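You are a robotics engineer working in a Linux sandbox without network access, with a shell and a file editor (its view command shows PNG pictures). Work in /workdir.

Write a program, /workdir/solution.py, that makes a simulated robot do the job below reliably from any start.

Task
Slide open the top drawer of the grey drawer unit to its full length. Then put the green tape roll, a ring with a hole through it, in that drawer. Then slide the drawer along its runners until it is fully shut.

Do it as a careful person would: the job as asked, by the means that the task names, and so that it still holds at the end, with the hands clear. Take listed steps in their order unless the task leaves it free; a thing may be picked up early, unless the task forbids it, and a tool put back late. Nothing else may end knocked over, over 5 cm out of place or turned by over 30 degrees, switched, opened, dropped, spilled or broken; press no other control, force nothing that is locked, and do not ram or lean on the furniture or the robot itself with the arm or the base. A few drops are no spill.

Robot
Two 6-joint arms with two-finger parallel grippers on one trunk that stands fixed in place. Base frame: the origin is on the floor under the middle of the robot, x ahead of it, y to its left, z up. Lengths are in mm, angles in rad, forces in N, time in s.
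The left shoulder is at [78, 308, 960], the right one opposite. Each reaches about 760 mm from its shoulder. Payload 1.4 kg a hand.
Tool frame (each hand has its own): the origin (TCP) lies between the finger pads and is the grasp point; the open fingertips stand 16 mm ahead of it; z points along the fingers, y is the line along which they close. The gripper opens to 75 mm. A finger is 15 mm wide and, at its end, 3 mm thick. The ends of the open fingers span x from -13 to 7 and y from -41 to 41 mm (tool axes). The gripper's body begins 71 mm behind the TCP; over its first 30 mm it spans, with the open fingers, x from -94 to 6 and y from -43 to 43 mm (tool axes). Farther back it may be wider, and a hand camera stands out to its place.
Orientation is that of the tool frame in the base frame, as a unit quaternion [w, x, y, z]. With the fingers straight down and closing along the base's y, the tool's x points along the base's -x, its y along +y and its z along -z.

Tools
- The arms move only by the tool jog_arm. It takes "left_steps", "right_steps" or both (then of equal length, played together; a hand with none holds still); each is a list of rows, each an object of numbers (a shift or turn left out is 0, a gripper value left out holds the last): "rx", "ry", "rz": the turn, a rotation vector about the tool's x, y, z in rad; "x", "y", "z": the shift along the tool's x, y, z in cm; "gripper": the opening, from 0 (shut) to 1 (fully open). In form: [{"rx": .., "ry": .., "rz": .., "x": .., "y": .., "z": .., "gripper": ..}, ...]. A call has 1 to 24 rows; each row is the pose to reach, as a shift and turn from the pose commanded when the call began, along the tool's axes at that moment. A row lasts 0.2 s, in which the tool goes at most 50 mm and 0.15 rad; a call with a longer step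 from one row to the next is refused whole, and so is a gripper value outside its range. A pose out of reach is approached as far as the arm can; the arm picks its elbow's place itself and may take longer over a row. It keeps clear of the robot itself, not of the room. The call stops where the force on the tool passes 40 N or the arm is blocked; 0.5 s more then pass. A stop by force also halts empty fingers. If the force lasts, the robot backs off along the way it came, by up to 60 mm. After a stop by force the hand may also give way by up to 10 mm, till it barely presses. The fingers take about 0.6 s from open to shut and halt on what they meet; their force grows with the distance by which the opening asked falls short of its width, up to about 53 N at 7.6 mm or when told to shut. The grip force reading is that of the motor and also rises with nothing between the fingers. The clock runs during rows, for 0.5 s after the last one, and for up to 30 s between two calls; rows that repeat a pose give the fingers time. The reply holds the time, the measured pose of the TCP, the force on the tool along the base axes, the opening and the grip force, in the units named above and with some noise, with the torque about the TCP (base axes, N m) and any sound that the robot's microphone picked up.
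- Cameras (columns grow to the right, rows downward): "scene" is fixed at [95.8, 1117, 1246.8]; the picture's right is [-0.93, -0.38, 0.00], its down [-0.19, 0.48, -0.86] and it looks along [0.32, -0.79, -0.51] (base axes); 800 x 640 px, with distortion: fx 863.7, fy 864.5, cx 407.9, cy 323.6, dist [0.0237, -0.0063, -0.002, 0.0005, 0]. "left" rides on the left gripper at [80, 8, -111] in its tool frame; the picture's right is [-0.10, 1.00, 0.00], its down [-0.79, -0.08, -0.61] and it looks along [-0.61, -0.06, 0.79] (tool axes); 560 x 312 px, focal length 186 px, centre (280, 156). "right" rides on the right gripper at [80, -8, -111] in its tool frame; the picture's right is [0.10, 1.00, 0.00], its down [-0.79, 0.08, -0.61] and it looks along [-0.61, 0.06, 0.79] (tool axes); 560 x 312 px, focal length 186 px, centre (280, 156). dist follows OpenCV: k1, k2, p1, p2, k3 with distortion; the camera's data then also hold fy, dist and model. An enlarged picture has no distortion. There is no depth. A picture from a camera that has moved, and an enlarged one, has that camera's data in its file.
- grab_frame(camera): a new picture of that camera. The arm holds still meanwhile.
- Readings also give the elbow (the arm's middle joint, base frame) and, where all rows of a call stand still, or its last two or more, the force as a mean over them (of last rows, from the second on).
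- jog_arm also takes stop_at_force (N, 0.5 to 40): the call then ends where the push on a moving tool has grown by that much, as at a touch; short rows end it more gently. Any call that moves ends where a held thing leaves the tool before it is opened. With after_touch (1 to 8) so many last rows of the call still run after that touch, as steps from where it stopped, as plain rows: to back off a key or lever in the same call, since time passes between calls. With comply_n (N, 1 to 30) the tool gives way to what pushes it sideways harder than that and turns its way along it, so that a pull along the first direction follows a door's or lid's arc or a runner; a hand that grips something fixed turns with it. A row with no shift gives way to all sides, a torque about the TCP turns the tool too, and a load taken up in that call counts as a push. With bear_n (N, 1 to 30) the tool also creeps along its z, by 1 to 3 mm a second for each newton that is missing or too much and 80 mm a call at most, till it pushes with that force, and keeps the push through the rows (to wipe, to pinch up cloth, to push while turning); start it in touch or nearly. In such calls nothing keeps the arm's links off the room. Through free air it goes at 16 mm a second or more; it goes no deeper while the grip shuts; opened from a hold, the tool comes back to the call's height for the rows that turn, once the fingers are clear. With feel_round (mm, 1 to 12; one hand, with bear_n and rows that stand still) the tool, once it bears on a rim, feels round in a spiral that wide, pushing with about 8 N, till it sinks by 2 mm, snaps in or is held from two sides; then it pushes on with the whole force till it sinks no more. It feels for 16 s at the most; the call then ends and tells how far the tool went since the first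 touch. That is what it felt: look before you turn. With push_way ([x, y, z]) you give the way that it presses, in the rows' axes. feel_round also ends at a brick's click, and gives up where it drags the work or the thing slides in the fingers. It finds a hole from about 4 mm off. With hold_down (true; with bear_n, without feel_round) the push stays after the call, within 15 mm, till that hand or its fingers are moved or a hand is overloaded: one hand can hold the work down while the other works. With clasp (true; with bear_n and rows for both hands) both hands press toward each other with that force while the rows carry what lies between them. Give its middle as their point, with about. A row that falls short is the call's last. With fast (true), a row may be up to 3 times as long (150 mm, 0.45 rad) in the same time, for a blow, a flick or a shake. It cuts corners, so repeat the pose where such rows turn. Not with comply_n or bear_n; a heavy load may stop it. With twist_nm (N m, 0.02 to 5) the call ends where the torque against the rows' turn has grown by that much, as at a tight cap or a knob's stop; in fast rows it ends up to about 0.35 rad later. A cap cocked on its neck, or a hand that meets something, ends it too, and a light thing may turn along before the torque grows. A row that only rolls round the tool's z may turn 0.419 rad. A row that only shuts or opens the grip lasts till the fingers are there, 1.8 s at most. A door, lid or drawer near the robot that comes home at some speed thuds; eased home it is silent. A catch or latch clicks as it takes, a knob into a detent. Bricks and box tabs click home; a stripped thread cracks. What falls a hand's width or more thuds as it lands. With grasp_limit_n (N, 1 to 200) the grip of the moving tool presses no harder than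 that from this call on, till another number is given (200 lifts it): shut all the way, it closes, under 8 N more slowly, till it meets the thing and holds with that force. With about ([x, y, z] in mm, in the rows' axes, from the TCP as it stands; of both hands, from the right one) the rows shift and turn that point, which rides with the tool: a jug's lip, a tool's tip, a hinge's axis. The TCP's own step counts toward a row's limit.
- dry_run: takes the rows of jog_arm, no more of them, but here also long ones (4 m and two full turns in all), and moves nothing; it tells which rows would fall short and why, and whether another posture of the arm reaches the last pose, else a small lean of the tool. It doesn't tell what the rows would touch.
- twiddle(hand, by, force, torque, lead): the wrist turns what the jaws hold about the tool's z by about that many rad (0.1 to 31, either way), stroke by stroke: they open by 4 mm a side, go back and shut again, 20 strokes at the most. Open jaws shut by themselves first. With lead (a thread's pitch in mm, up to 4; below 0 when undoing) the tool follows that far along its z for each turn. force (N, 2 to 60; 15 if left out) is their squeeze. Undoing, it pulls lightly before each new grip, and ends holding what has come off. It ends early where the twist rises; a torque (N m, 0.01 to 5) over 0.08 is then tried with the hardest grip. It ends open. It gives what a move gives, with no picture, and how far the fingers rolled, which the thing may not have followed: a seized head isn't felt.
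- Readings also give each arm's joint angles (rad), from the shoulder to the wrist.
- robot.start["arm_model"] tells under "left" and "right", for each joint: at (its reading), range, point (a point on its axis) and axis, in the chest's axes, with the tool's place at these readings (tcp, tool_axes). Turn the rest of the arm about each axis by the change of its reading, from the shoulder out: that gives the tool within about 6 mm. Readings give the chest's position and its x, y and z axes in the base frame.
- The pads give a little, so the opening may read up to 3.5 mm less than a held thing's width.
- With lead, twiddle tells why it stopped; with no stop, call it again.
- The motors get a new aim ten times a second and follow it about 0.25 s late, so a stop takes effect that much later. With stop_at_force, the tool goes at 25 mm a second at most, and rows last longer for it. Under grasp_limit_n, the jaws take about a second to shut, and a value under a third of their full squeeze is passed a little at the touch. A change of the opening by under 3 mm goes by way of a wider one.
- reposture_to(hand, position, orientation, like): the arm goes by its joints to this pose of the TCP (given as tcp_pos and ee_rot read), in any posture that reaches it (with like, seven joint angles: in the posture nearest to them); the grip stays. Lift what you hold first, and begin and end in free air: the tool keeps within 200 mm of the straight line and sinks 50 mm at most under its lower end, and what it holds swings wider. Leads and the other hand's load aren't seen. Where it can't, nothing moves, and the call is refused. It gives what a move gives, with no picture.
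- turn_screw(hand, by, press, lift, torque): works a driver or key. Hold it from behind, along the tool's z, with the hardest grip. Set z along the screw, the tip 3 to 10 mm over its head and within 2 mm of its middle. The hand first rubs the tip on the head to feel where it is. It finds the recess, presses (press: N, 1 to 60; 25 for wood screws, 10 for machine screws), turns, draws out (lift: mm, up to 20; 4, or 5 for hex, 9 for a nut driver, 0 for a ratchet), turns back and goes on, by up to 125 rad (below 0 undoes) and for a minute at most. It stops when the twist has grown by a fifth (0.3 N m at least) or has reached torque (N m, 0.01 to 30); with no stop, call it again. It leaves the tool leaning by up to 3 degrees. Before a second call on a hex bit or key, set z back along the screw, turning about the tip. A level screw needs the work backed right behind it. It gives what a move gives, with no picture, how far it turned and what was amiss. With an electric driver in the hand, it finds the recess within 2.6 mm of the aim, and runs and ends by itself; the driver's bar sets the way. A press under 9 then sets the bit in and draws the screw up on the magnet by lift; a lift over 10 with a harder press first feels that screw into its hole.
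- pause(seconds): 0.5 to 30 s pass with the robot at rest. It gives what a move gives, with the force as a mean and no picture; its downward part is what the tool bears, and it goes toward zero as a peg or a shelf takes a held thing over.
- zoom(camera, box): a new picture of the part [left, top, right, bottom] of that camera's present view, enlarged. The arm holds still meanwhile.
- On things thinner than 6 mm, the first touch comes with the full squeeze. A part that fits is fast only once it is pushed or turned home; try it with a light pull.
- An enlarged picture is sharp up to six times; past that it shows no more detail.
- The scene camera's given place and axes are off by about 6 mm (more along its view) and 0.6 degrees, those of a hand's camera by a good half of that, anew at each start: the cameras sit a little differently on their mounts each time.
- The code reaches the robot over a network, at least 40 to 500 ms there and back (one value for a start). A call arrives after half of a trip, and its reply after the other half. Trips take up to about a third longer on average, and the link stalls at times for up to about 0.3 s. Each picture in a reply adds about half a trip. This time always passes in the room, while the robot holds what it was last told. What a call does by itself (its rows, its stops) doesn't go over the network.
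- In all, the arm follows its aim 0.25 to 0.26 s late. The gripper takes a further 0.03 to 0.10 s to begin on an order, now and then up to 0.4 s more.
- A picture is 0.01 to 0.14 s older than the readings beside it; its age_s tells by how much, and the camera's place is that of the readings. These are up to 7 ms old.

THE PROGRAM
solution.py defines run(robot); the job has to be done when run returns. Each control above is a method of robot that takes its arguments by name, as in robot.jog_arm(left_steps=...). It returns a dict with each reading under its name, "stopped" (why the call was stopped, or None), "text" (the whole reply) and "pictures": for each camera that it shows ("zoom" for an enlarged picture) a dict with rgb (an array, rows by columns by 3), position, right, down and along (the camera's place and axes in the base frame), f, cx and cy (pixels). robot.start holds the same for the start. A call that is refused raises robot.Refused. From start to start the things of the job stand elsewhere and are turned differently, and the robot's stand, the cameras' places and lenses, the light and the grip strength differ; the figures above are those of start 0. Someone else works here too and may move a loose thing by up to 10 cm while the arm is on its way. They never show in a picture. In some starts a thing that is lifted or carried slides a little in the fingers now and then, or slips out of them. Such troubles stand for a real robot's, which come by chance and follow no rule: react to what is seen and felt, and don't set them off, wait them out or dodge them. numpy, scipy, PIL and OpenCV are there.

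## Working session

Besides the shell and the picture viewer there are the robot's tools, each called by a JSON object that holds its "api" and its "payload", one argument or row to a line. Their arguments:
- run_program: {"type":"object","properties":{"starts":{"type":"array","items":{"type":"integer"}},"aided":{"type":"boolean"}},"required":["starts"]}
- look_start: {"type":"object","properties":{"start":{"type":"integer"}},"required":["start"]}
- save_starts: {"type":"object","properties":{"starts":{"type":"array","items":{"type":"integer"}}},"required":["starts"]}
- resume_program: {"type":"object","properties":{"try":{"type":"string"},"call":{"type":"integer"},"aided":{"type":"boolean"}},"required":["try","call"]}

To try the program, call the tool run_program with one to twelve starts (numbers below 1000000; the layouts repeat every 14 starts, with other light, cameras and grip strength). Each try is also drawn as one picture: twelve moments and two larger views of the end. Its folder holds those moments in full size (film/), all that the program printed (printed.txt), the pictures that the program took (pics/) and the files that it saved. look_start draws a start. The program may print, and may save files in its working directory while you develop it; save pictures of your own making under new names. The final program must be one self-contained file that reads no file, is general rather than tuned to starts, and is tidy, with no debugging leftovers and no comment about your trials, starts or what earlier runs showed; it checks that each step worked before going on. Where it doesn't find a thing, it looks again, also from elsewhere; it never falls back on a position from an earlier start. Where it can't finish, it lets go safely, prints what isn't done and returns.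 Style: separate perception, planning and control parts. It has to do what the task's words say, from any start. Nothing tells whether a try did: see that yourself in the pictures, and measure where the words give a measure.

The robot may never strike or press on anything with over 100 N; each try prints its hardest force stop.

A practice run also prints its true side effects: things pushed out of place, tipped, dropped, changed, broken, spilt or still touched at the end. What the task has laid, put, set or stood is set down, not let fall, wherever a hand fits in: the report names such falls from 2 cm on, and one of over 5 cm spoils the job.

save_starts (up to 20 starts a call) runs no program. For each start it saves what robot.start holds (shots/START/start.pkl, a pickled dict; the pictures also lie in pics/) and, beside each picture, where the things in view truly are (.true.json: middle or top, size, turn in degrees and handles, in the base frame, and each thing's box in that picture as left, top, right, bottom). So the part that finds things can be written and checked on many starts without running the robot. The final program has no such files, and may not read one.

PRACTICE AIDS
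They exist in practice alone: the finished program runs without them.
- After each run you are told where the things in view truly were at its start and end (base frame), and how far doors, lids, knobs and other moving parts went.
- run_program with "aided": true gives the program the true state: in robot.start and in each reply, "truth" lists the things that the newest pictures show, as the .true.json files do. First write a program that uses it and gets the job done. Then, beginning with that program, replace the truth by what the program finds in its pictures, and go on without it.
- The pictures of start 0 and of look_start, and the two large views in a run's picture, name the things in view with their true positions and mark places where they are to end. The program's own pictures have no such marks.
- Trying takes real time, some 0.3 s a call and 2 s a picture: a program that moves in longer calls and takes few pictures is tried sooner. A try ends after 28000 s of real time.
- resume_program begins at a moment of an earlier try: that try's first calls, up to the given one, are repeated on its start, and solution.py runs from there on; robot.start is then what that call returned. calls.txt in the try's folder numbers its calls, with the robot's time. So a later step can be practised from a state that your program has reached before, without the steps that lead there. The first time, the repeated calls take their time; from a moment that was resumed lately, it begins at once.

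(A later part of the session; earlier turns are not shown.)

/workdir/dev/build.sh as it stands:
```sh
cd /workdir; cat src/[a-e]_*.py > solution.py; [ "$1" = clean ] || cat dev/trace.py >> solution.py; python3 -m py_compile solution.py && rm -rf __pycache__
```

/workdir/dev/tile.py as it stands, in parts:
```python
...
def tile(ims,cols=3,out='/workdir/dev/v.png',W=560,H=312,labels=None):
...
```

{"api": "run_program", "payload": {
  "starts": [300,301,302,303,304,305,306,307,308,309,310,311]
}}

```text
start 300: the program ran to its end; ended at 192 s after 123 calls; force stops 0; side effects: none; picture: runs/038_start300/film.png
truly, at the start (base frame, mm): top drawer unit drawer middle [611.0, 470.0, 503.0], slid to 0.0 (shut 0.0, open 455.0); insulating tape middle [670.0, 414.0, 609.0], turned 161.0 degrees; pliers middle [123.0, 650.0, 758.0], turned 15.0 degrees; parts scale middle [-42.0, 502.0, 759.0], turned -45.0 degrees; pencil middle [286.0, 817.0, 754.0], turned -37.0 degrees; pen pot middle [375.0, 856.0, 799.0], turned -45.0 degrees
truly, at the end (base frame, mm): top drawer unit drawer middle [611.0, 470.0, 503.0], slid to 0.2 (shut 0.0, open 455.0); insulating tape middle [679.0, 607.0, 500.0], turned 162.0 degrees; pliers middle [123.0, 650.0, 758.0], turned 15.0 degrees; parts scale middle [-42.0, 502.0, 759.0], turned -45.0 degrees; pencil middle [286.0, 817.0, 754.0], turned -37.0 degrees; pen pot middle [375.0, 856.0, 799.0], turned -45.0 degrees
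truly, parts that move: top drawer unit drawer slides from 0 (shut) to 455 (open) mm: 0 at the start, 0 to 434.5 on the way, 0.2 at the end; middle drawer unit drawer slides from 0 (shut) to 455 (open) mm: 0 at the start, 0 to 0 on the way, 0 at the end
Done: find the drawer unit
  the robot's column stops the drawer about 427 of 455 mm out
Done: open the top drawer fully
Done: put the green tape roll in the drawer
Done: shut the drawer

start 301: the program ran to its end; ended at 257 s after 156 calls; force stops 0; side effects: none; picture: runs/038_start301/film.png
truly, at the start (base frame, mm): top drawer unit drawer middle [765.0, -50.0, 503.0], slid to 0.0 (shut 0.0, open 455.0); insulating tape middle [707.0, -76.0, 609.0], turned -124.0 degrees; parts scale middle [325.0, 435.0, 759.0], turned -90.0 degrees; pliers middle [547.0, 423.0, 758.0], turned -30.0 degrees
truly, at the end (base frame, mm): top drawer unit drawer middle [765.0, -50.0, 503.0], slid to -0.0 (shut 0.0, open 455.0); insulating tape middle [899.0, -87.0, 500.0], turned -144.0 degrees; parts scale middle [325.0, 435.0, 759.0], turned -90.0 degrees; pliers middle [547.0, 423.0, 758.0], turned -30.0 degrees
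truly, parts that move: top drawer unit drawer slides from 0 (shut) to 455 (open) mm: 0 at the start, 0 to 433 on the way, -0 at the end; middle drawer unit drawer slides from 0 (shut) to 455 (open) mm: 0 at the start, 0 to 0 on the way, 0 at the end
Done: find the drawer unit
  the robot's column stops the drawer about 432 of 455 mm out
Done: open the top drawer fully
  the roll is not where it was seen
Done: put the green tape roll in the drawer
Done: shut the drawer

start 302: the program ran to its end; ended at 248 s after 141 calls; force stops 0; side effects: none; picture: runs/038_start302/film.png
truly, at the start (base frame, mm): top drawer unit drawer middle [647.0, 435.0, 503.0], slid to 0.0 (shut 0.0, open 455.0); insulating tape middle [531.0, 535.0, 609.0], turned 87.0 degrees; pliers middle [158.0, 615.0, 758.0], turned 15.0 degrees; parts scale middle [-7.0, 467.0, 759.0], turned -45.0 degrees; test key middle [267.0, 755.0, 769.0], slid to -0.0 (shut 0.0, open 2.0); cell tester middle [233.0, 763.0, 759.0], turned -45.0 degrees; pencil middle [322.0, 781.0, 754.0], turned -37.0 degrees; pen pot middle [410.0, 820.0, 799.0], turned -45.0 degrees
truly, at the end (base frame, mm): top drawer unit drawer middle [647.0, 435.0, 503.0], slid to 0.0 (shut 0.0, open 455.0); pliers middle [158.0, 615.0, 758.0], turned 15.0 degrees; parts scale middle [-7.0, 467.0, 759.0], turned -45.0 degrees; test key middle [267.0, 755.0, 769.0], slid to -0.0 (shut 0.0, open 2.0); cell tester middle [233.0, 763.0, 759.0], turned -45.0 degrees; pencil middle [322.0, 781.0, 754.0], turned -37.0 degrees; pen pot middle [410.0, 820.0, 799.0], turned -45.0 degrees
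truly, parts that move: top drawer unit drawer slides from 0 (shut) to 455 (open) mm: 0 at the start, 0 to 455 on the way, 0 at the end; test key slides from 0 (shut) to 2 (open) mm: -0 at the start, -0 to -0 on the way, -0 at the end; middle drawer unit drawer slides from 0 (shut) to 455 (open) mm: 0 at the start, 0 to 0 on the way, 0 at the end
Done: find the drawer unit
Done: open the top drawer fully
Done: put the green tape roll in the drawer
Done: shut the drawer

start 303: the program ran to its end; ended at 289 s after 156 calls; force stops 0; side effects: none; picture: runs/038_start303/film.png
truly, at the start (base frame, mm): top drawer unit drawer middle [815.0, -100.0, 503.0], slid to 0.0 (shut 0.0, open 455.0); insulating tape middle [702.0, -43.0, 609.0], turned -52.0 degrees; parts scale tare button middle [289.0, 330.0, 769.0], slid to -0.0 (shut 0.0, open 2.0); parts scale middle [375.0, 385.0, 759.0], turned -90.0 degrees; pliers middle [597.0, 373.0, 758.0], turned -30.0 degrees
truly, at the end (base frame, mm): top drawer unit drawer middle [815.0, -100.0, 503.0], slid to -0.0 (shut 0.0, open 455.0); parts scale tare button middle [289.0, 330.0, 769.0], slid to -0.0 (shut 0.0, open 2.0); parts scale middle [375.0, 385.0, 759.0], turned -90.0 degrees; pliers middle [597.0, 373.0, 758.0], turned -30.0 degrees
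truly, parts that move: top drawer unit drawer slides from 0 (shut) to 455 (open) mm: 0 at the start, 0 to 455 on the way, -0 at the end; parts scale tare button slides from 0 (shut) to 2 (open) mm: -0 at the start, -0 to -0 on the way, -0 at the end; middle drawer unit drawer slides from 0 (shut) to 455 (open) mm: 0 at the start, 0 to 0 on the way, 0 at the end
Done: find the drawer unit
Done: open the top drawer fully
Done: put the green tape roll in the drawer
Done: shut the drawer

start 304: the program ran to its end; ended at 219 s after 150 calls; force stops 0; side effects: none; picture: runs/038_start304/film.png
truly, at the start (base frame, mm): top drawer unit drawer middle [647.0, 435.0, 503.0], slid to 0.0 (shut 0.0, open 455.0); insulating tape middle [662.0, 417.0, 609.0], turned 89.0 degrees; parts scale middle [-7.0, 467.0, 759.0], turned -45.0 degrees; pencil middle [322.0, 781.0, 754.0], turned -37.0 degrees; pen pot middle [410.0, 820.0, 799.0], turned -45.0 degrees
truly, at the end (base frame, mm): top drawer unit drawer middle [647.0, 435.0, 503.0], slid to 0.0 (shut 0.0, open 455.0); insulating tape middle [844.0, 501.0, 500.0], turned 90.0 degrees; parts scale middle [-7.0, 467.0, 759.0], turned -45.0 degrees; cell tester middle [233.0, 763.0, 759.0], turned -45.0 degrees; pencil middle [322.0, 781.0, 754.0], turned -37.0 degrees; pen pot middle [410.0, 820.0, 799.0], turned -45.0 degrees
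truly, parts that move: top drawer unit drawer slides from 0 (shut) to 455 (open) mm: 0 at the start, 0 to 455 on the way, 0 at the end; middle drawer unit drawer slides from 0 (shut) to 455 (open) mm: 0 at the start, 0 to 0 on the way, 0 at the end
Done: find the drawer unit
Done: open the top drawer fully
Done: put the green tape roll in the drawer
Done: shut the drawer

start 305: the program ran to its end; ended at 319 s after 164 calls; force stops 0; side effects: none; picture: runs/038_start305/film.png
truly, at the start (base frame, mm): top drawer unit drawer middle [647.0, 435.0, 503.0], slid to 0.0 (shut 0.0, open 455.0); insulating tape middle [695.0, 386.0, 609.0], turned -132.0 degrees; pliers middle [158.0, 615.0, 758.0], turned 15.0 degrees; parts scale middle [-7.0, 467.0, 759.0], turned -45.0 degrees
truly, at the end (base frame, mm): top drawer unit drawer middle [647.0, 435.0, 503.0], slid to -0.0 (shut 0.0, open 455.0); insulating tape middle [816.0, 509.0, 500.0], turned -128.0 degrees; pliers middle [158.0, 615.0, 758.0], turned 15.0 degrees; parts scale middle [-7.0, 467.0, 759.0], turned -45.0 degrees
truly, parts that move: top drawer unit drawer slides from 0 (shut) to 455 (open) mm: 0 at the start, 0 to 455 on the way, -0 at the end; middle drawer unit drawer slides from 0 (shut) to 455 (open) mm: 0 at the start, 0 to 0 on the way, 0 at the end
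Done: find the drawer unit
Done: open the top drawer fully
  the roll is not where it was seen
Done: put the green tape roll in the drawer
  the left arm did not reach its goal
Done: shut the drawer

start 306: the program ran to its end; ended at 301 s after 159 calls; force stops 0; side effects: none; picture: runs/038_start306/film.png
truly, at the start (base frame, mm): top drawer unit drawer middle [815.0, -100.0, 503.0], slid to 0.0 (shut 0.0, open 455.0); insulating tape middle [708.0, -76.0, 609.0], turned 62.0 degrees; parts scale middle [375.0, 385.0, 759.0], turned -90.0 degrees; pliers middle [597.0, 373.0, 758.0], turned -30.0 degrees
truly, at the end (base frame, mm): top drawer unit drawer middle [814.0, -100.0, 503.0], slid to 0.3 (shut 0.0, open 455.0); parts scale middle [375.0, 385.0, 759.0], turned -90.0 degrees; pliers middle [597.0, 373.0, 758.0], turned -30.0 degrees
truly, parts that move: top drawer unit drawer slides from 0 (shut) to 455 (open) mm: 0 at the start, 0 to 455 on the way, 0.3 at the end; middle drawer unit drawer slides from 0 (shut) to 455 (open) mm: 0 at the start, 0 to 0 on the way, 0 at the end
Done: find the drawer unit
Done: open the top drawer fully
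  the roll is not where it was seen
Done: put the green tape roll in the drawer
Done: shut the drawer

start 307: the program ran to its end; ended at 209 s after 141 calls; force stops 0; side effects: none; picture: runs/038_start307/film.png
truly, at the start (base frame, mm): top drawer unit drawer middle [647.0, 435.0, 503.0], slid to 0.0 (shut 0.0, open 455.0); insulating tape middle [663.0, 432.0, 609.0], turned 146.0 degrees; pliers middle [158.0, 615.0, 758.0], turned 15.0 degrees; parts scale middle [-7.0, 467.0, 759.0], turned -45.0 degrees; pen pot middle [410.0, 820.0, 799.0], turned -45.0 degrees
truly, at the end (base frame, mm): top drawer unit drawer middle [647.0, 435.0, 503.0], slid to 0.1 (shut 0.0, open 455.0); insulating tape middle [739.0, 594.0, 500.0], turned 148.0 degrees; pliers middle [158.0, 615.0, 758.0], turned 15.0 degrees; parts scale middle [-7.0, 467.0, 759.0], turned -45.0 degrees; cell tester middle [233.0, 763.0, 759.0], turned -45.0 degrees; pencil middle [322.0, 781.0, 754.0], turned -37.0 degrees; pen pot middle [410.0, 820.0, 799.0], turned -45.0 degrees
truly, parts that move: top drawer unit drawer slides from 0 (shut) to 455 (open) mm: 0 at the start, 0 to 455 on the way, 0.1 at the end; middle drawer unit drawer slides from 0 (shut) to 455 (open) mm: 0 at the start, 0 to 0 on the way, 0 at the end
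Done: find the drawer unit
Done: open the top drawer fully
Done: put the green tape roll in the drawer
Done: shut the drawer

start 308: the program ran to its end; ended at 231 s after 154 calls; force stops 0; side effects: none; picture: runs/038_start308/film.png
truly, at the start (base frame, mm): top drawer unit drawer middle [647.0, 435.0, 503.0], slid to 0.0 (shut 0.0, open 455.0); insulating tape middle [508.0, 539.0, 609.0], turned -120.0 degrees; pliers middle [158.0, 615.0, 758.0], turned 15.0 degrees; parts scale middle [-7.0, 467.0, 759.0], turned -45.0 degrees; test key middle [267.0, 755.0, 769.0], slid to -0.0 (shut 0.0, open 2.0); cell tester middle [233.0, 763.0, 759.0], turned -45.0 degrees; pencil middle [322.0, 781.0, 754.0], turned -37.0 degrees; pen pot middle [410.0, 820.0, 799.0], turned -45.0 degrees; small cube middle [-7.0, 707.0, 770.0], turned -59.0 degrees
truly, at the end (base frame, mm): top drawer unit drawer middle [647.0, 435.0, 503.0], slid to 0.0 (shut 0.0, open 455.0); insulating tape middle [695.0, 598.0, 500.0], turned -120.0 degrees; pliers middle [158.0, 615.0, 758.0], turned 15.0 degrees; parts scale middle [-7.0, 467.0, 759.0], turned -45.0 degrees; test key middle [267.0, 755.0, 769.0], slid to -0.0 (shut 0.0, open 2.0); cell tester middle [233.0, 763.0, 759.0], turned -45.0 degrees; pencil middle [322.0, 781.0, 754.0], turned -37.0 degrees; pen pot middle [410.0, 820.0, 799.0], turned -45.0 degrees; small cube middle [-7.0, 707.0, 770.0], turned -59.0 degrees
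truly, parts that move: top drawer unit drawer slides from 0 (shut) to 455 (open) mm: 0 at the start, 0 to 455 on the way, 0 at the end; test key slides from 0 (shut) to 2 (open) mm: -0 at the start, -0 to -0 on the way, -0 at the end; middle drawer unit drawer slides from 0 (shut) to 455 (open) mm: 0 at the start, 0 to 0 on the way, 0 at the end
Done: find the drawer unit
Done: open the top drawer fully
  the roll lies farther off than it seemed
Done: put the green tape roll in the drawer
Done: shut the drawer

start 309: the program ran to its end; ended at 237 s after 160 calls; force stops 0; side effects: none; picture: runs/038_start309/film.png
truly, at the start (base frame, mm): top drawer unit drawer middle [647.0, 435.0, 503.0], slid to 0.0 (shut 0.0, open 455.0); insulating tape middle [622.0, 450.0, 609.0], turned 59.0 degrees; pliers middle [158.0, 615.0, 758.0], turned 15.0 degrees; parts scale middle [-7.0, 467.0, 759.0], turned -45.0 degrees; test key middle [267.0, 755.0, 769.0], slid to -0.0 (shut 0.0, open 2.0)
truly, at the end (base frame, mm): top drawer unit drawer middle [647.0, 435.0, 503.0], slid to 0.1 (shut 0.0, open 455.0); insulating tape middle [823.0, 531.0, 500.0], turned 75.0 degrees; pliers middle [158.0, 615.0, 758.0], turned 15.0 degrees; parts scale middle [-7.0, 467.0, 759.0], turned -45.0 degrees; test key middle [267.0, 755.0, 769.0], slid to -0.0 (shut 0.0, open 2.0)
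truly, parts that move: top drawer unit drawer slides from 0 (shut) to 455 (open) mm: 0 at the start, 0 to 455 on the way, 0.1 at the end; test key slides from 0 (shut) to 2 (open) mm: -0 at the start, -0 to -0 on the way, -0 at the end; middle drawer unit drawer slides from 0 (shut) to 455 (open) mm: 0 at the start, 0 to 0 on the way, 0 at the end
Done: find the drawer unit
Done: open the top drawer fully
  the roll is not where it was seen
Done: put the green tape roll in the drawer
Done: shut the drawer

start 310: the program ran to its end; ended at 243 s after 170 calls; force stops 0; side effects: none; picture: runs/038_start310/film.png
truly, at the start (base frame, mm): top drawer unit drawer middle [611.0, 399.0, 503.0], slid to 0.0 (shut 0.0, open 455.0); insulating tape middle [639.0, 550.0, 609.0], turned -12.0 degrees; parts scale middle [-42.0, 431.0, 759.0], turned -45.0 degrees; cell tester middle [197.0, 728.0, 759.0], turned -45.0 degrees; small cube middle [28.0, 714.0, 770.0], turned -42.0 degrees; pen pot middle [375.0, 785.0, 799.0], turned -45.0 degrees
truly, at the end (base frame, mm): top drawer unit drawer middle [611.0, 399.0, 503.0], slid to 0.2 (shut 0.0, open 455.0); parts scale middle [-42.0, 431.0, 759.0], turned -45.0 degrees; cell tester middle [197.0, 728.0, 759.0], turned -45.0 degrees; pencil middle [286.0, 746.0, 754.0], turned -37.0 degrees; pen pot middle [375.0, 785.0, 799.0], turned -45.0 degrees; small cube middle [28.0, 714.0, 770.0], turned -42.0 degrees
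truly, parts that move: top drawer unit drawer slides from 0 (shut) to 455 (open) mm: 0 at the start, 0 to 414.5 on the way, 0.2 at the end; middle drawer unit drawer slides from 0 (shut) to 455 (open) mm: 0 at the start, 0 to 0 on the way, 0 at the end; test key slides from 0 (shut) to 2 (open) mm: -0 at the start, -0 to -0 on the way, -0 at the end
Done: find the drawer unit
  the robot's column stops the drawer about 408 of 455 mm out
Done: open the top drawer fully
  the roll is not where it was seen
Done: put the green tape roll in the drawer
Done: shut the drawer

start 311: the program ran to its end; ended at 185 s after 124 calls; force stops 0; side effects: none; picture: runs/038_start311/film.png
truly, at the start (base frame, mm): top drawer unit drawer middle [611.0, 470.0, 503.0], slid to 0.0 (shut 0.0, open 455.0); insulating tape middle [463.0, 450.0, 609.0], turned -106.0 degrees; pliers middle [123.0, 650.0, 758.0], turned 15.0 degrees; parts scale middle [-42.0, 502.0, 759.0], turned -45.0 degrees
truly, at the end (base frame, mm): top drawer unit drawer middle [611.0, 470.0, 503.0], slid to 0.0 (shut 0.0, open 455.0); insulating tape middle [722.0, 506.0, 500.0], turned -106.0 degrees; pliers middle [123.0, 650.0, 758.0], turned 15.0 degrees; parts scale middle [-42.0, 502.0, 759.0], turned -45.0 degrees; pencil middle [286.0, 817.0, 754.0], turned -37.0 degrees
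truly, parts that move: top drawer unit drawer slides from 0 (shut) to 455 (open) mm: 0 at the start, 0 to 434.5 on the way, 0 at the end; middle drawer unit drawer slides from 0 (shut) to 455 (open) mm: 0 at the start, 0 to 0 on the way, 0 at the end
Done: find the drawer unit
  the robot's column stops the drawer about 438 of 455 mm out
Done: open the top drawer fully
Done: put the green tape roll in the drawer
Done: shut the drawer
```

```bash
cd /workdir; cat dev/tile.py; ls runs/038_start302 runs/038_start302/film; ls runs/038_start302/pics | tail -30 | tr '\n' ' '; cat runs/038_start305/printed.txt; tail -60 runs/038_start305/calls.txt | tr '\n' ';'
```

```text
import pickle,sys,numpy as np,cv2
def tile(ims,cols=3,out='/workdir/dev/v.png',W=560,H=312,labels=None):
    rows=(len(ims)+cols-1)//cols; o=np.zeros((rows*H,cols*W,3),np.uint8)
    for k,im in enumerate(ims):
        s=min(W/im.shape[1],H/im.shape[0])
        if s!=1: im=cv2.resize(im,None,fx=s,fy=s,interpolation=cv2.INTER_AREA if s<1 else cv2.INTER_CUBIC)
        im=np.ascontiguousarray(im[:H,:W]).copy()
        cv2.putText(im,str(labels[k] if labels else k),(4,18),0,0.55,(255,255,0),1,cv2.LINE_AA)
        o[k//cols*H:k//cols*H+im.shape[0],k%cols*W:k%cols*W+im.shape[1]]=im
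    cv2.imwrite(out,o[:,:,::-1])
if __name__=='__main__':
    S=pickle.load(open(sys.argv[1]+'/saved.pkl','rb'))
    ids=[int(x) for x in sys.argv[2:]] or range(len(S))
    tile([S[i]['pic']['rgb'] for i in ids],labels=['%d %s'%(i,S[i]['tag']) for i in ids])
runs/038_start302:
calls.txt
film
film.png
pics
printed.txt
solution.py

runs/038_start302/film:
00_0s.png
01_21s.png
02_39s.png
03_51s.png
04_71s.png
05_91s.png
06_111s.png
07_134s.png
08_161s.png
09_183s.png
10_216s.png
11_248s.png
079_zoom.json 079_zoom.png 083_zoom.json 083_zoom.png 084_zoom.json 084_zoom.png 087_zoom.json 087_zoom.png 091_zoom.json 091_zoom.png 095_zoom.json 095_zoom.png 100_zoom.json 100_zoom.png 101_zoom.json 101_zoom.png 107_zoom.json 107_zoom.png 110_zoom.json 110_zoom.png 126_zoom.json 126_zoom.png 130_zoom.json 130_zoom.png 145_zoom.json 145_zoom.png 150_zoom.json 150_zoom.png 169_zoom.json 169_zoom.png Done: find the drawer unit
Done: open the top drawer fully
  the roll is not where it was seen
Done: put the green tape roll in the drawer
  the left arm did not reach its goal
Done: shut the drawer
105 193.2 s jog_arm;106 193.6 s zoom;107 196.5 s jog_arm;108 198.2 s jog_arm;109 199.8 s jog_arm;110 201.7 s jog_arm;111 203.7 s jog_arm;112 207.1 s jog_arm;113 208.2 s jog_arm;114 209.9 s jog_arm;115 211.2 s jog_arm;116 212.9 s jog_arm;117 215.7 s dry_run;118 220.0 s jog_arm;119 220.4 s zoom;120 222.5 s dry_run;121 223.9 s jog_arm;122 224.4 s zoom;123 227.2 s jog_arm;124 228.3 s jog_arm;125 230.5 s jog_arm;126 231.8 s jog_arm;127 233.2 s jog_arm;128 235.0 s jog_arm;129 237.0 s jog_arm;130 238.9 s jog_arm;131 244.4 s jog_arm;132 246.1 s jog_arm;133 247.4 s jog_arm;134 249.2 s jog_arm;135 252.2 s dry_run;136 253.9 s jog_arm;137 255.8 s jog_arm;138 256.9 s dry_run;139 259.1 s jog_arm;140 259.7 s zoom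;141 280.7 s dry_run;142 282.6 s jog_arm;143 283.8 s jog_arm;144 284.3 s zoom;145 287.0 s dry_run;146 288.1 s jog_arm;147 288.5 s zoom;148 291.1 s jog_arm;149 292.9 s jog_arm;150 294.2 s jog_arm;151 296.2 s jog_arm;152 298.1 s jog_arm;153 300.6 s jog_arm;154 302.7 s jog_arm;155 304.6 s jog_arm;156 306.1 s jog_arm;157 307.4 s jog_arm;158 308.8 s jog_arm;159 310.5 s jog_arm;160 311.2 s dry_run;161 312.4 s jog_arm;162 312.8 s zoom;163 315.3 s dry_run;164 318.4 s jog_arm;
```

View /workdir/runs/038_start302/film.png

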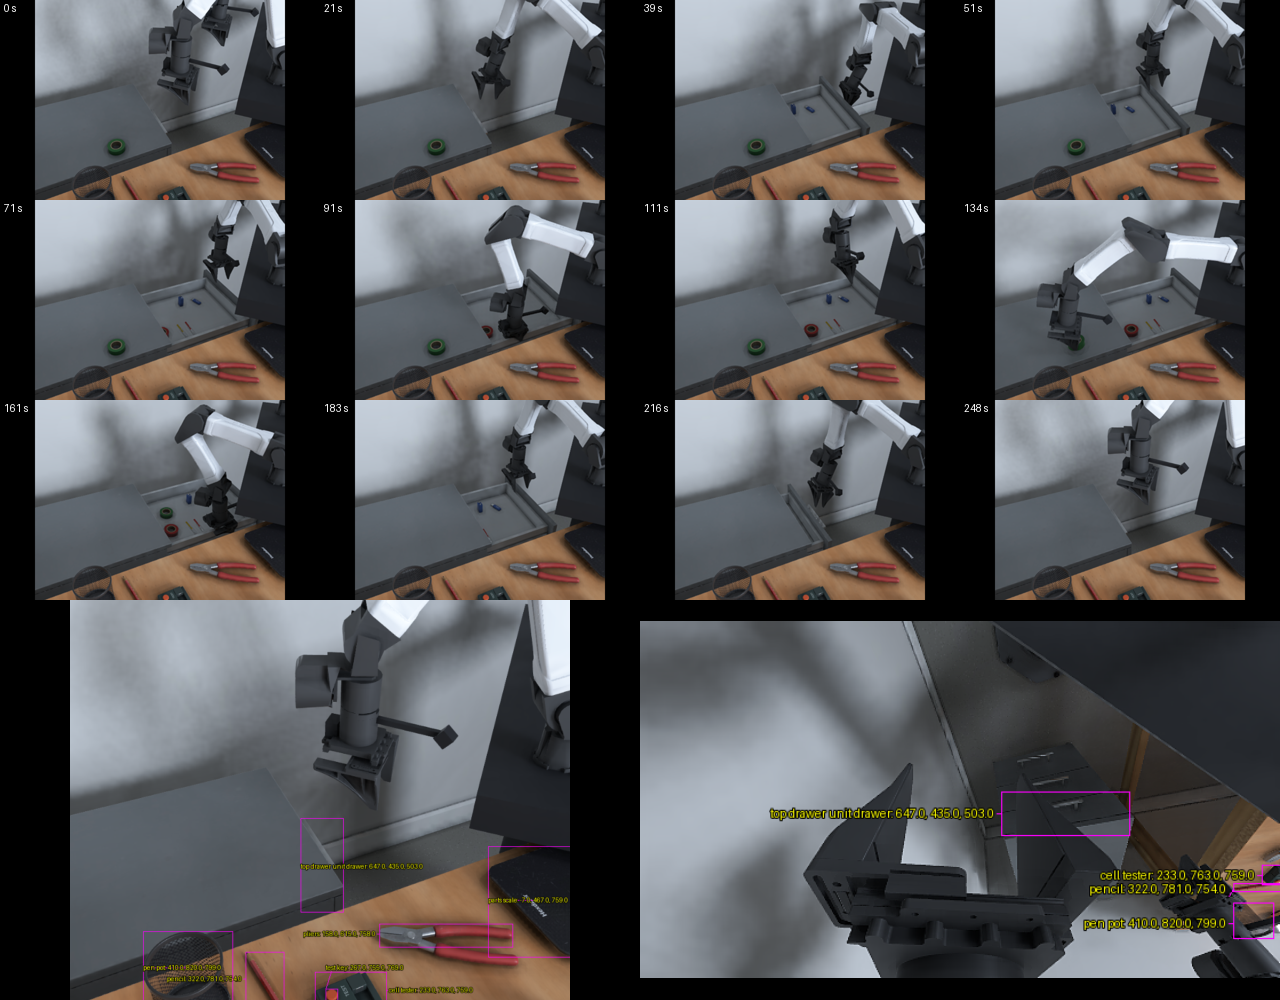

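View /workdir/runs/038_start305/film.png

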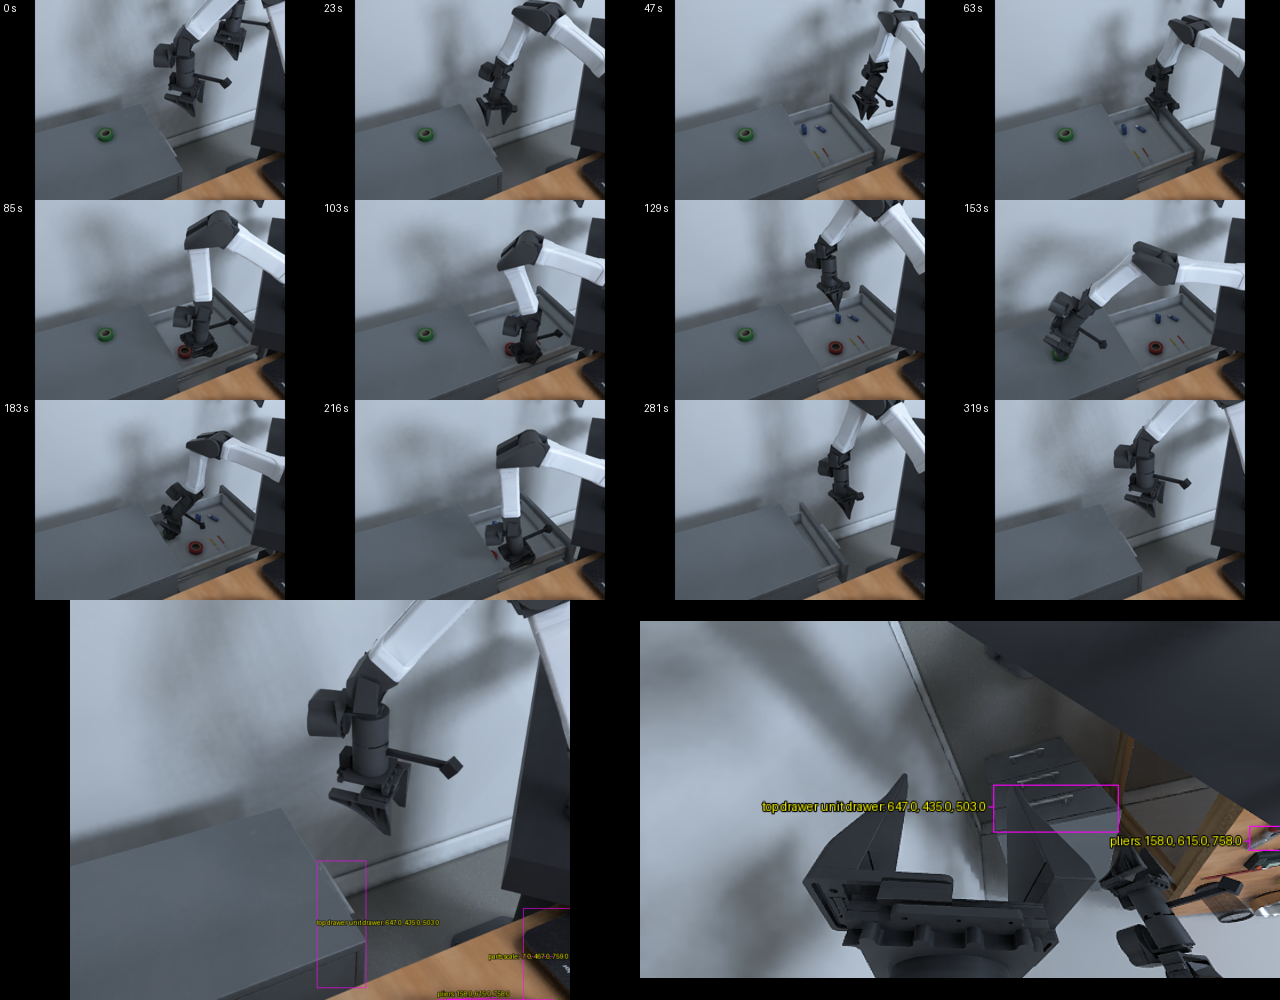

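```bash
cd /workdir; python3 - <<'E'
import sys,glob,cv2
sys.path.insert(0,'dev')
from tile import tile
ims=[];lab=[]
for r in ('038_start303','038_start306','038_start310','032_start215','032_start217'):
    fs=sorted(glob.glob(f'runs/{r}/film/*.png'))
    for f in fs[7:]:
        ims.append(cv2.imread(f)[:,:,::-1]); lab.append(r[9:]+' '+f.split('_')[-1][:-4])
tile(ims,cols=5,W=375,H=300,labels=lab)
E
sh dev/build.sh
```

```text
(no output)
```

View /workdir/dev/v.png

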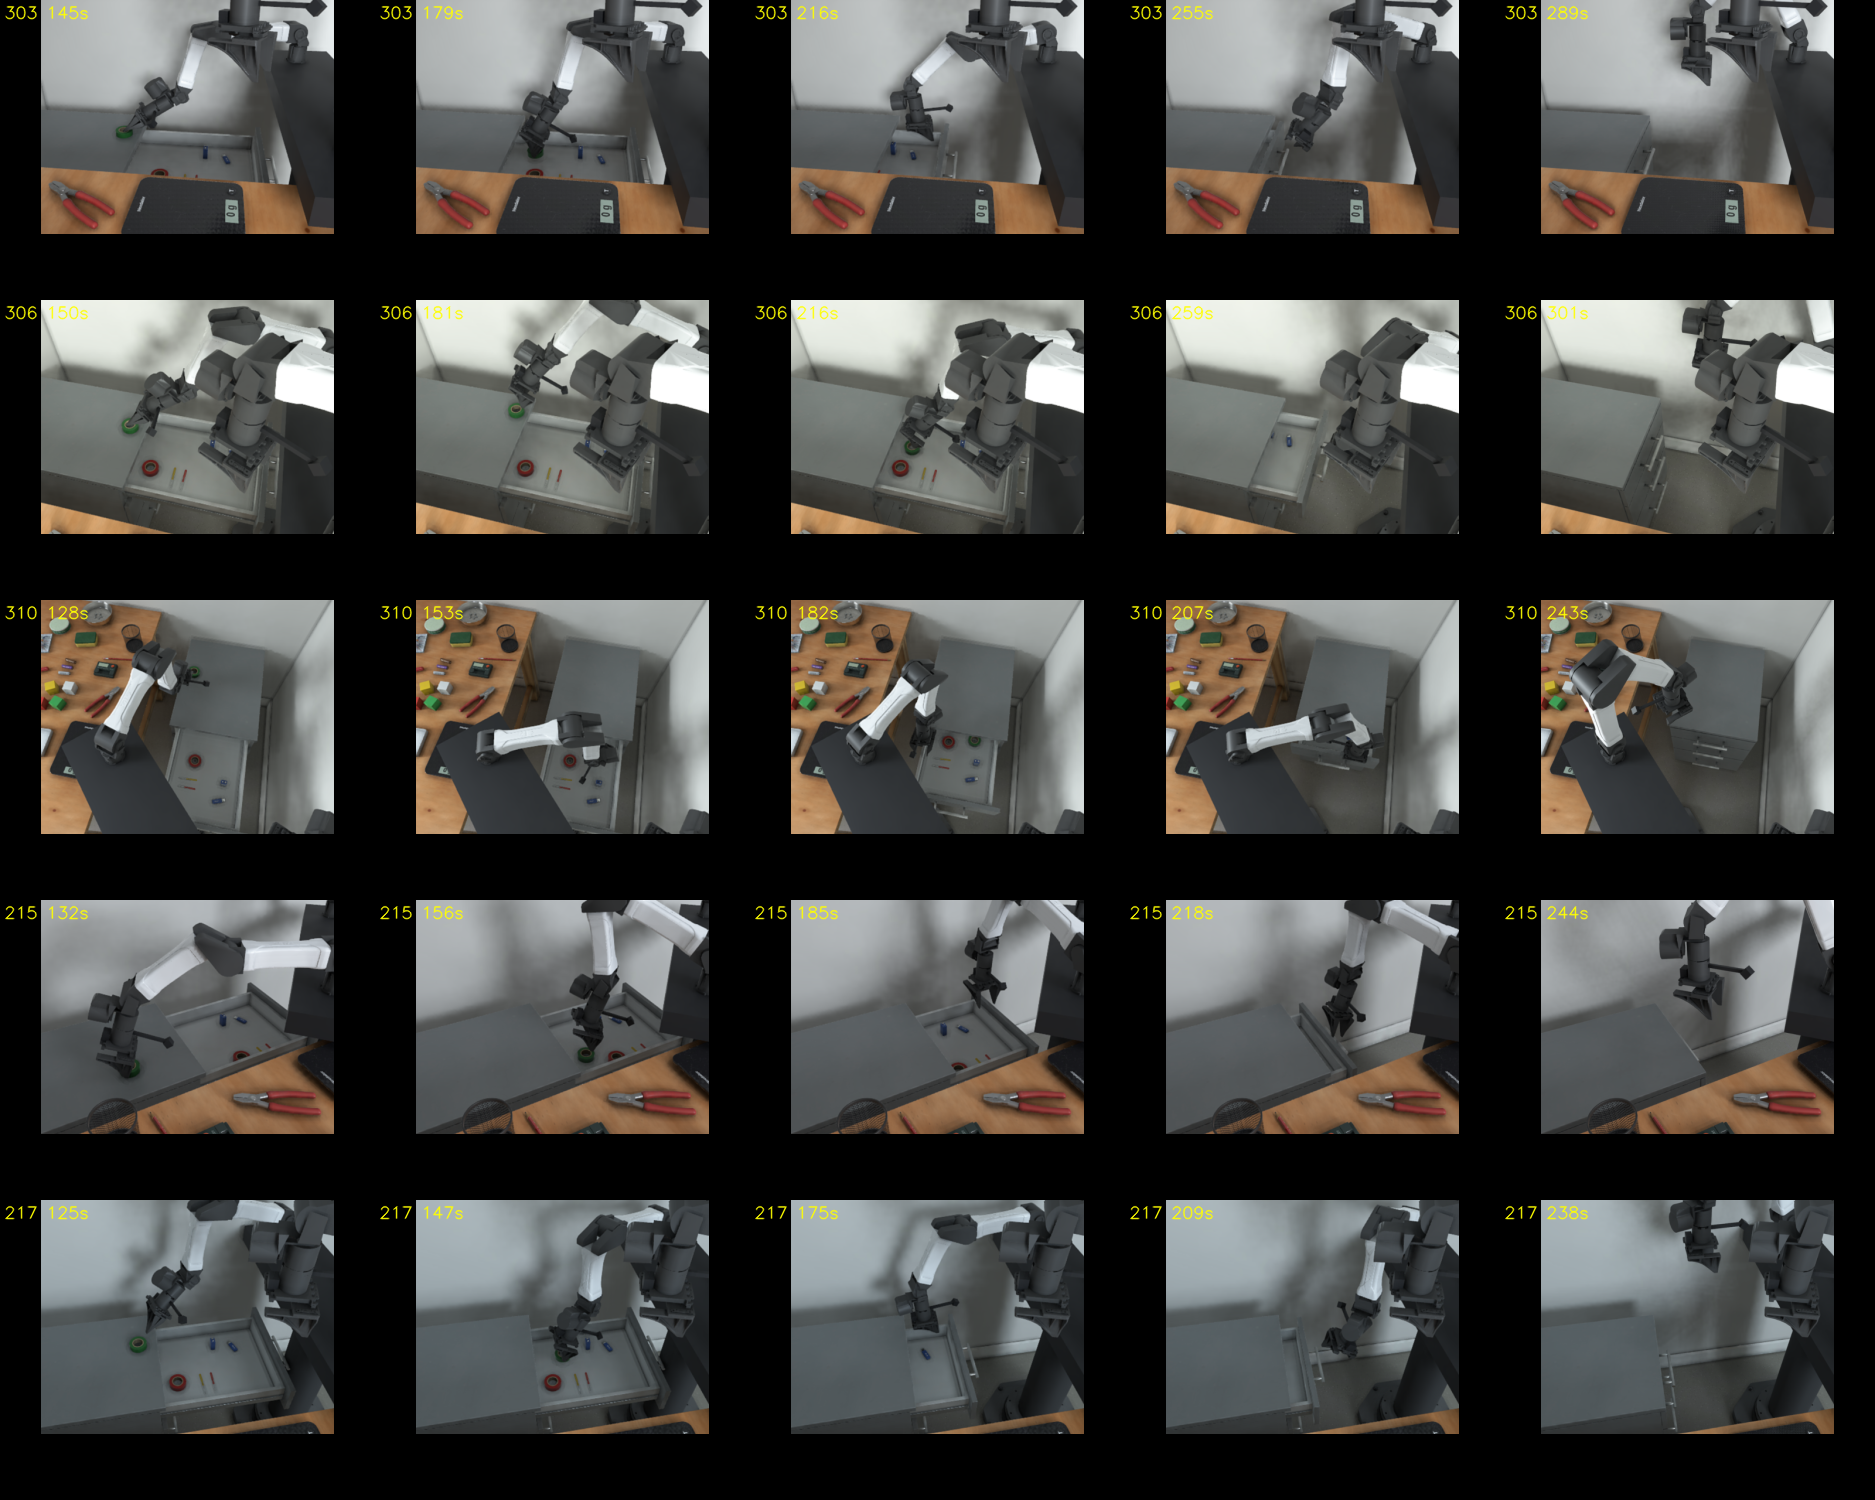

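{"api": "run_program", "payload": {
  "starts": [305,308],
  "aided": true
}}

```text
start 305: the program ran to its end; ended at 270 s after 148 calls; force stops 0; side effects: none; picture: runs/039_start305/film.png
truly, at the start (base frame, mm): top drawer unit drawer middle [647.0, 435.0, 503.0], slid to 0.0 (shut 0.0, open 455.0); insulating tape middle [695.0, 386.0, 609.0], turned -132.0 degrees; pliers middle [158.0, 615.0, 758.0], turned 15.0 degrees; parts scale middle [-7.0, 467.0, 759.0], turned -45.0 degrees
truly, at the end (base frame, mm): top drawer unit drawer middle [647.0, 435.0, 503.0], slid to 0.0 (shut 0.0, open 455.0); insulating tape middle [827.0, 515.0, 500.0], turned -115.0 degrees; pliers middle [158.0, 615.0, 758.0], turned 15.0 degrees; parts scale middle [-7.0, 467.0, 759.0], turned -45.0 degrees
truly, parts that move: top drawer unit drawer slides from 0 (shut) to 455 (open) mm: 0 at the start, 0 to 455 on the way, 0 at the end; middle drawer unit drawer slides from 0 (shut) to 455 (open) mm: 0 at the start, 0 to 0 on the way, 0 at the end
Done: find the drawer unit
Done: open the top drawer fully
Done: put the green tape roll in the drawer
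Done: shut the drawer

start 308: the program ran to its end; ended at 210 s after 139 calls; force stops 0; side effects: none; picture: runs/039_start308/film.png
truly, at the start (base frame, mm): top drawer unit drawer middle [647.0, 435.0, 503.0], slid to 0.0 (shut 0.0, open 455.0); insulating tape middle [508.0, 539.0, 609.0], turned -120.0 degrees; pliers middle [158.0, 615.0, 758.0], turned 15.0 degrees; parts scale middle [-7.0, 467.0, 759.0], turned -45.0 degrees; test key middle [267.0, 755.0, 769.0], slid to -0.0 (shut 0.0, open 2.0); cell tester middle [233.0, 763.0, 759.0], turned -45.0 degrees; pencil middle [322.0, 781.0, 754.0], turned -37.0 degrees; pen pot middle [410.0, 820.0, 799.0], turned -45.0 degrees; small cube middle [-7.0, 707.0, 770.0], turned -59.0 degrees
truly, at the end (base frame, mm): top drawer unit drawer middle [647.0, 435.0, 503.0], slid to 0.0 (shut 0.0, open 455.0); insulating tape middle [691.0, 598.0, 500.0], turned -121.0 degrees; pliers middle [158.0, 615.0, 758.0], turned 15.0 degrees; parts scale middle [-7.0, 467.0, 759.0], turned -45.0 degrees; test key middle [267.0, 755.0, 769.0], slid to -0.0 (shut 0.0, open 2.0); cell tester middle [233.0, 763.0, 759.0], turned -45.0 degrees; pencil middle [322.0, 781.0, 754.0], turned -37.0 degrees; pen pot middle [410.0, 820.0, 799.0], turned -45.0 degrees; small cube middle [-7.0, 707.0, 770.0], turned -59.0 degrees
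truly, parts that move: top drawer unit drawer slides from 0 (shut) to 455 (open) mm: 0 at the start, 0 to 455 on the way, 0 at the end; test key slides from 0 (shut) to 2 (open) mm: -0 at the start, -0 to -0 on the way, -0 at the end; middle drawer unit drawer slides from 0 (shut) to 455 (open) mm: 0 at the start, 0 to 0 on the way, 0 at the end
Done: find the drawer unit
Done: open the top drawer fully
Done: put the green tape roll in the drawer
Done: shut the drawer
```

```bash
cd /workdir; cat > solution.py <<'E'
def run(robot):
    print(robot.start["text"])
    robot.grab_frame(camera="scene")
    robot.grab_frame(camera="left")
E
```

```text
(no output)
```

{"api": "resume_program", "payload": {
  "try": "038_start305",
  "call": 136
}}

```text
start 305: the program ran to its end; ended at 248 s after 2 calls; force stops 0; side effects: drawer unit drawer3 is still touched; picture: runs/040_start305/film.png
truly, at the start (base frame, mm): top drawer unit drawer middle [647.0, 435.0, 503.0], slid to 0.0 (shut 0.0, open 455.0); insulating tape middle [695.0, 386.0, 609.0], turned -132.0 degrees; pliers middle [158.0, 615.0, 758.0], turned 15.0 degrees; parts scale middle [-7.0, 467.0, 759.0], turned -45.0 degrees
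truly, at the end (base frame, mm): top drawer unit drawer middle [569.0, 357.0, 503.0], slid to 110.2 (shut 0.0, open 455.0); usb stick middle [576.0, 251.0, 495.0], turned -25.0 degrees; mini screwdriver middle [499.0, 396.0, 494.0], turned -45.0 degrees; block battery middle [640.0, 301.0, 515.0], turned -45.0 degrees; mini screwdriver middle [527.0, 424.0, 494.0], turned -42.0 degrees; middle drawer unit drawer middle [644.0, 432.0, 348.0], slid to 0.0 (shut 0.0, open 455.0)
truly, parts that move: top drawer unit drawer slides from 0 (shut) to 455 (open) mm: 0 at the start, 0 to 455 on the way, 110.2 at the end; middle drawer unit drawer slides from 0 (shut) to 455 (open) mm: 0 at the start, 0 to 0 on the way, 0 at the end
t: 246.1
left_tcp_pos: [414.5, 202.3, 584.2]
left_ee_rot: [0.143, 0.345, 0.908, 0.189]
left_contact_force: [5.0, 1.3, -3.6]
left_wrist_torque: [0.01, -0.05, -0.1]
left_gripper_width: 38.4
left_grip_force: 1.6
left_joint angles: [0.483, 1.223, 0.0, 1.852, -0.19, 1.981, -0.297]
left_elbow: [299.3, 171.8, 1048.8]
right_tcp_pos: [241.6, -218.2, 1000.2]
right_ee_rot: [0.002, -0.21, 0.978, -0.001]
right_contact_force: [-0.9, 0.6, 0.0]
right_wrist_torque: [-0.03, -0.07, -0.02]
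right_gripper_width: 75.1
right_grip_force: 0.0
right_joint angles: [0.424, -0.11, 0.0, 1.848, 1.4, 1.573, 0.0]
right_elbow: [53.7, -302.2, 1221.1]
left joints allow a turn about the tool's z of: [1.745, -2.443]
chest position: [0.0, 0.1, 959.9]
chest axes: [[1.0, 0.0, 0.0], [0.0, 1.0, 0.0], [0.0, 0.0, 1.0]]
```

{"api": "resume_program", "payload": {
  "try": "038_start305",
  "call": 134
}}

```text
start 305: the program ran to its end; ended at 243 s after 2 calls; force stops 0; side effects: none; picture: runs/041_start305/film.png
truly, at the start (base frame, mm): top drawer unit drawer middle [647.0, 435.0, 503.0], slid to 0.0 (shut 0.0, open 455.0); insulating tape middle [695.0, 386.0, 609.0], turned -132.0 degrees; pliers middle [158.0, 615.0, 758.0], turned 15.0 degrees; parts scale middle [-7.0, 467.0, 759.0], turned -45.0 degrees
truly, at the end (base frame, mm): top drawer unit drawer middle [581.0, 369.0, 503.0], slid to 92.5 (shut 0.0, open 455.0); usb stick middle [589.0, 264.0, 495.0], turned -25.0 degrees; middle drawer unit drawer middle [644.0, 432.0, 348.0], slid to 0.0 (shut 0.0, open 455.0)
truly, parts that move: top drawer unit drawer slides from 0 (shut) to 455 (open) mm: 0 at the start, 0 to 455 on the way, 92.5 at the end; middle drawer unit drawer slides from 0 (shut) to 455 (open) mm: 0 at the start, 0 to 0 on the way, 0 at the end
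t: 241.5
left_tcp_pos: [462.5, 213.2, 578.9]
left_ee_rot: [0.036, 0.362, 0.931, 0.017]
left_contact_force: [5.4, -1.1, -6.2]
left_wrist_torque: [0.08, -0.01, 0.02]
left_gripper_width: 66.1
left_grip_force: 0.0
left_joint angles: [0.272, 1.342, 0.0, 1.377, 0.349, 1.597, -0.471]
left_elbow: [328.3, 222.8, 1018.8]
right_tcp_pos: [241.6, -218.2, 1000.2]
right_ee_rot: [0.002, -0.21, 0.978, -0.001]
right_contact_force: [-0.9, 0.6, 0.0]
right_wrist_torque: [-0.03, -0.07, -0.02]
right_gripper_width: 75.1
right_grip_force: 0.0
right_joint angles: [0.424, -0.11, 0.0, 1.848, 1.4, 1.573, 0.0]
right_elbow: [53.7, -302.2, 1221.1]
left joints allow a turn about the tool's z of: [1.571, -2.618]
chest position: [0.0, 0.1, 959.9]
chest axes: [[1.0, 0.0, 0.0], [0.0, 1.0, 0.0], [0.0, 0.0, 1.0]]
```

```bash
cd /workdir; cp dev/final_v3.py solution.py; ls -d runs/04*; ls runs/04*/pics
```

```text
runs/040_start305
runs/041_start305
runs/040_start305/pics:
169_scene.json
169_scene.png
170_left.json
170_left.png

runs/041_start305/pics:
167_scene.json
167_scene.png
168_left.json
168_left.png
```

```bash
cd /workdir; grep -E "zoom|grab" runs/038_start305/calls.txt | tr '\n' ';'; echo; ls runs/038_start305/pics | grep png | tr '\n' ' '; f=$(ls runs/038_start305/pics/*zoom.json | tail -1); cat $f; cat dev/t16.py | head -50; python3 - <<'E'
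import sys,glob,cv2
sys.path.insert(0,'dev')
from tile import tile
fs=sorted(glob.glob('runs/038_start305/pics/*zoom.png'))[-9:]
tile([cv2.imread(f)[:,:,::-1] for f in fs],cols=3,labels=[f.split('/')[-1] for f in fs])
E
```

```text
1 0.3 s zoom;2 5.8 s zoom;6 20.5 s zoom;9 24.4 s zoom;22 52.7 s zoom;26 57.7 s zoom;41 86.8 s zoom;58 119.8 s zoom;62 125.3 s zoom;63 127.8 s zoom;67 134.2 s zoom;68 135.2 s zoom;71 139.6 s zoom;75 144.1 s zoom;76 145.0 s zoom;82 152.4 s zoom;88 159.6 s zoom;92 166.2 s zoom;95 175.2 s zoom;96 175.8 s zoom;102 185.6 s zoom;106 193.6 s zoom;119 220.4 s zoom;122 224.4 s zoom;140 259.7 s zoom;144 284.3 s zoom;147 288.5 s zoom;162 312.8 s zoom;
000_left.png 000_right.png 000_scene.png 001_zoom.png 002_zoom.png 008_zoom.png 012_zoom.png 030_zoom.png 034_zoom.png 054_zoom.png 076_zoom.png 081_zoom.png 082_zoom.png 087_zoom.png 088_zoom.png 092_zoom.png 096_zoom.png 098_zoom.png 104_zoom.png 111_zoom.png 116_zoom.png 120_zoom.png 121_zoom.png 128_zoom.png 133_zoom.png 148_zoom.png 151_zoom.png 172_zoom.png 177_zoom.png 180_zoom.png 197_zoom.png {"position": [373.6, 280.2, 668.1], "right": [0.6848, 0.621, 0.3814], "down": [0.3492, -0.739, 0.5761], "along": [0.6396, -0.2613, -0.7229], "f": 186.1, "cx": 280.0, "cy": 156.0, "age_s": 0.034}import os; os.environ['OMP_NUM_THREADS']='1'; os.environ['OPENBLAS_NUM_THREADS']='1'
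from dv import *
import dv, multiprocessing as mp
cv2.setNumThreads(1)
def cases():
    for f in sorted(glob.glob('/workdir/runs/*/rec.pkl')):
        run=f.split('/')[-2]
        if int(run[:3])<18: continue
        for r in pickle.load(open(f,'rb'))['rec']:
            if r['kind']=='unit' and r['now'] is not None and r['fit']: yield run,r
def work(c):
    run,r=c; v=unpack(r['view']); g=UnitFit(**r['guess']); m=UnitFit.merit
    new=fit_unit(v,g,*r['doubt']); UnitFit.merit=lambda f:f.score; old=fit_unit(v,g,*r['doubt']); UnitFit.merit=m
    if not new: return None
    return run,r['n'],r['now'],new.change_from(old),old.change_from(g),new.change_from(g),(old.score,old.share,new.score,new.share,old.opening,new.opening)
if __name__=='__main__':
    C=list(cases()); print(len(C),flush=True)
    with mp.Pool(2) as p: A=[a for a in p.map(work,C,4) if a]
    pickle.dump(A,open('t16.pkl','wb'))
    for a in A:
        if abs(a[3][3:]).max()>2: print(a[0],a[1],'true',a[2],'old',a[4]*[57,57,57,1,1,1,1],'new',a[5]*[57,57,57,1,1,1,1],np.round(a[6],2).tolist())
```

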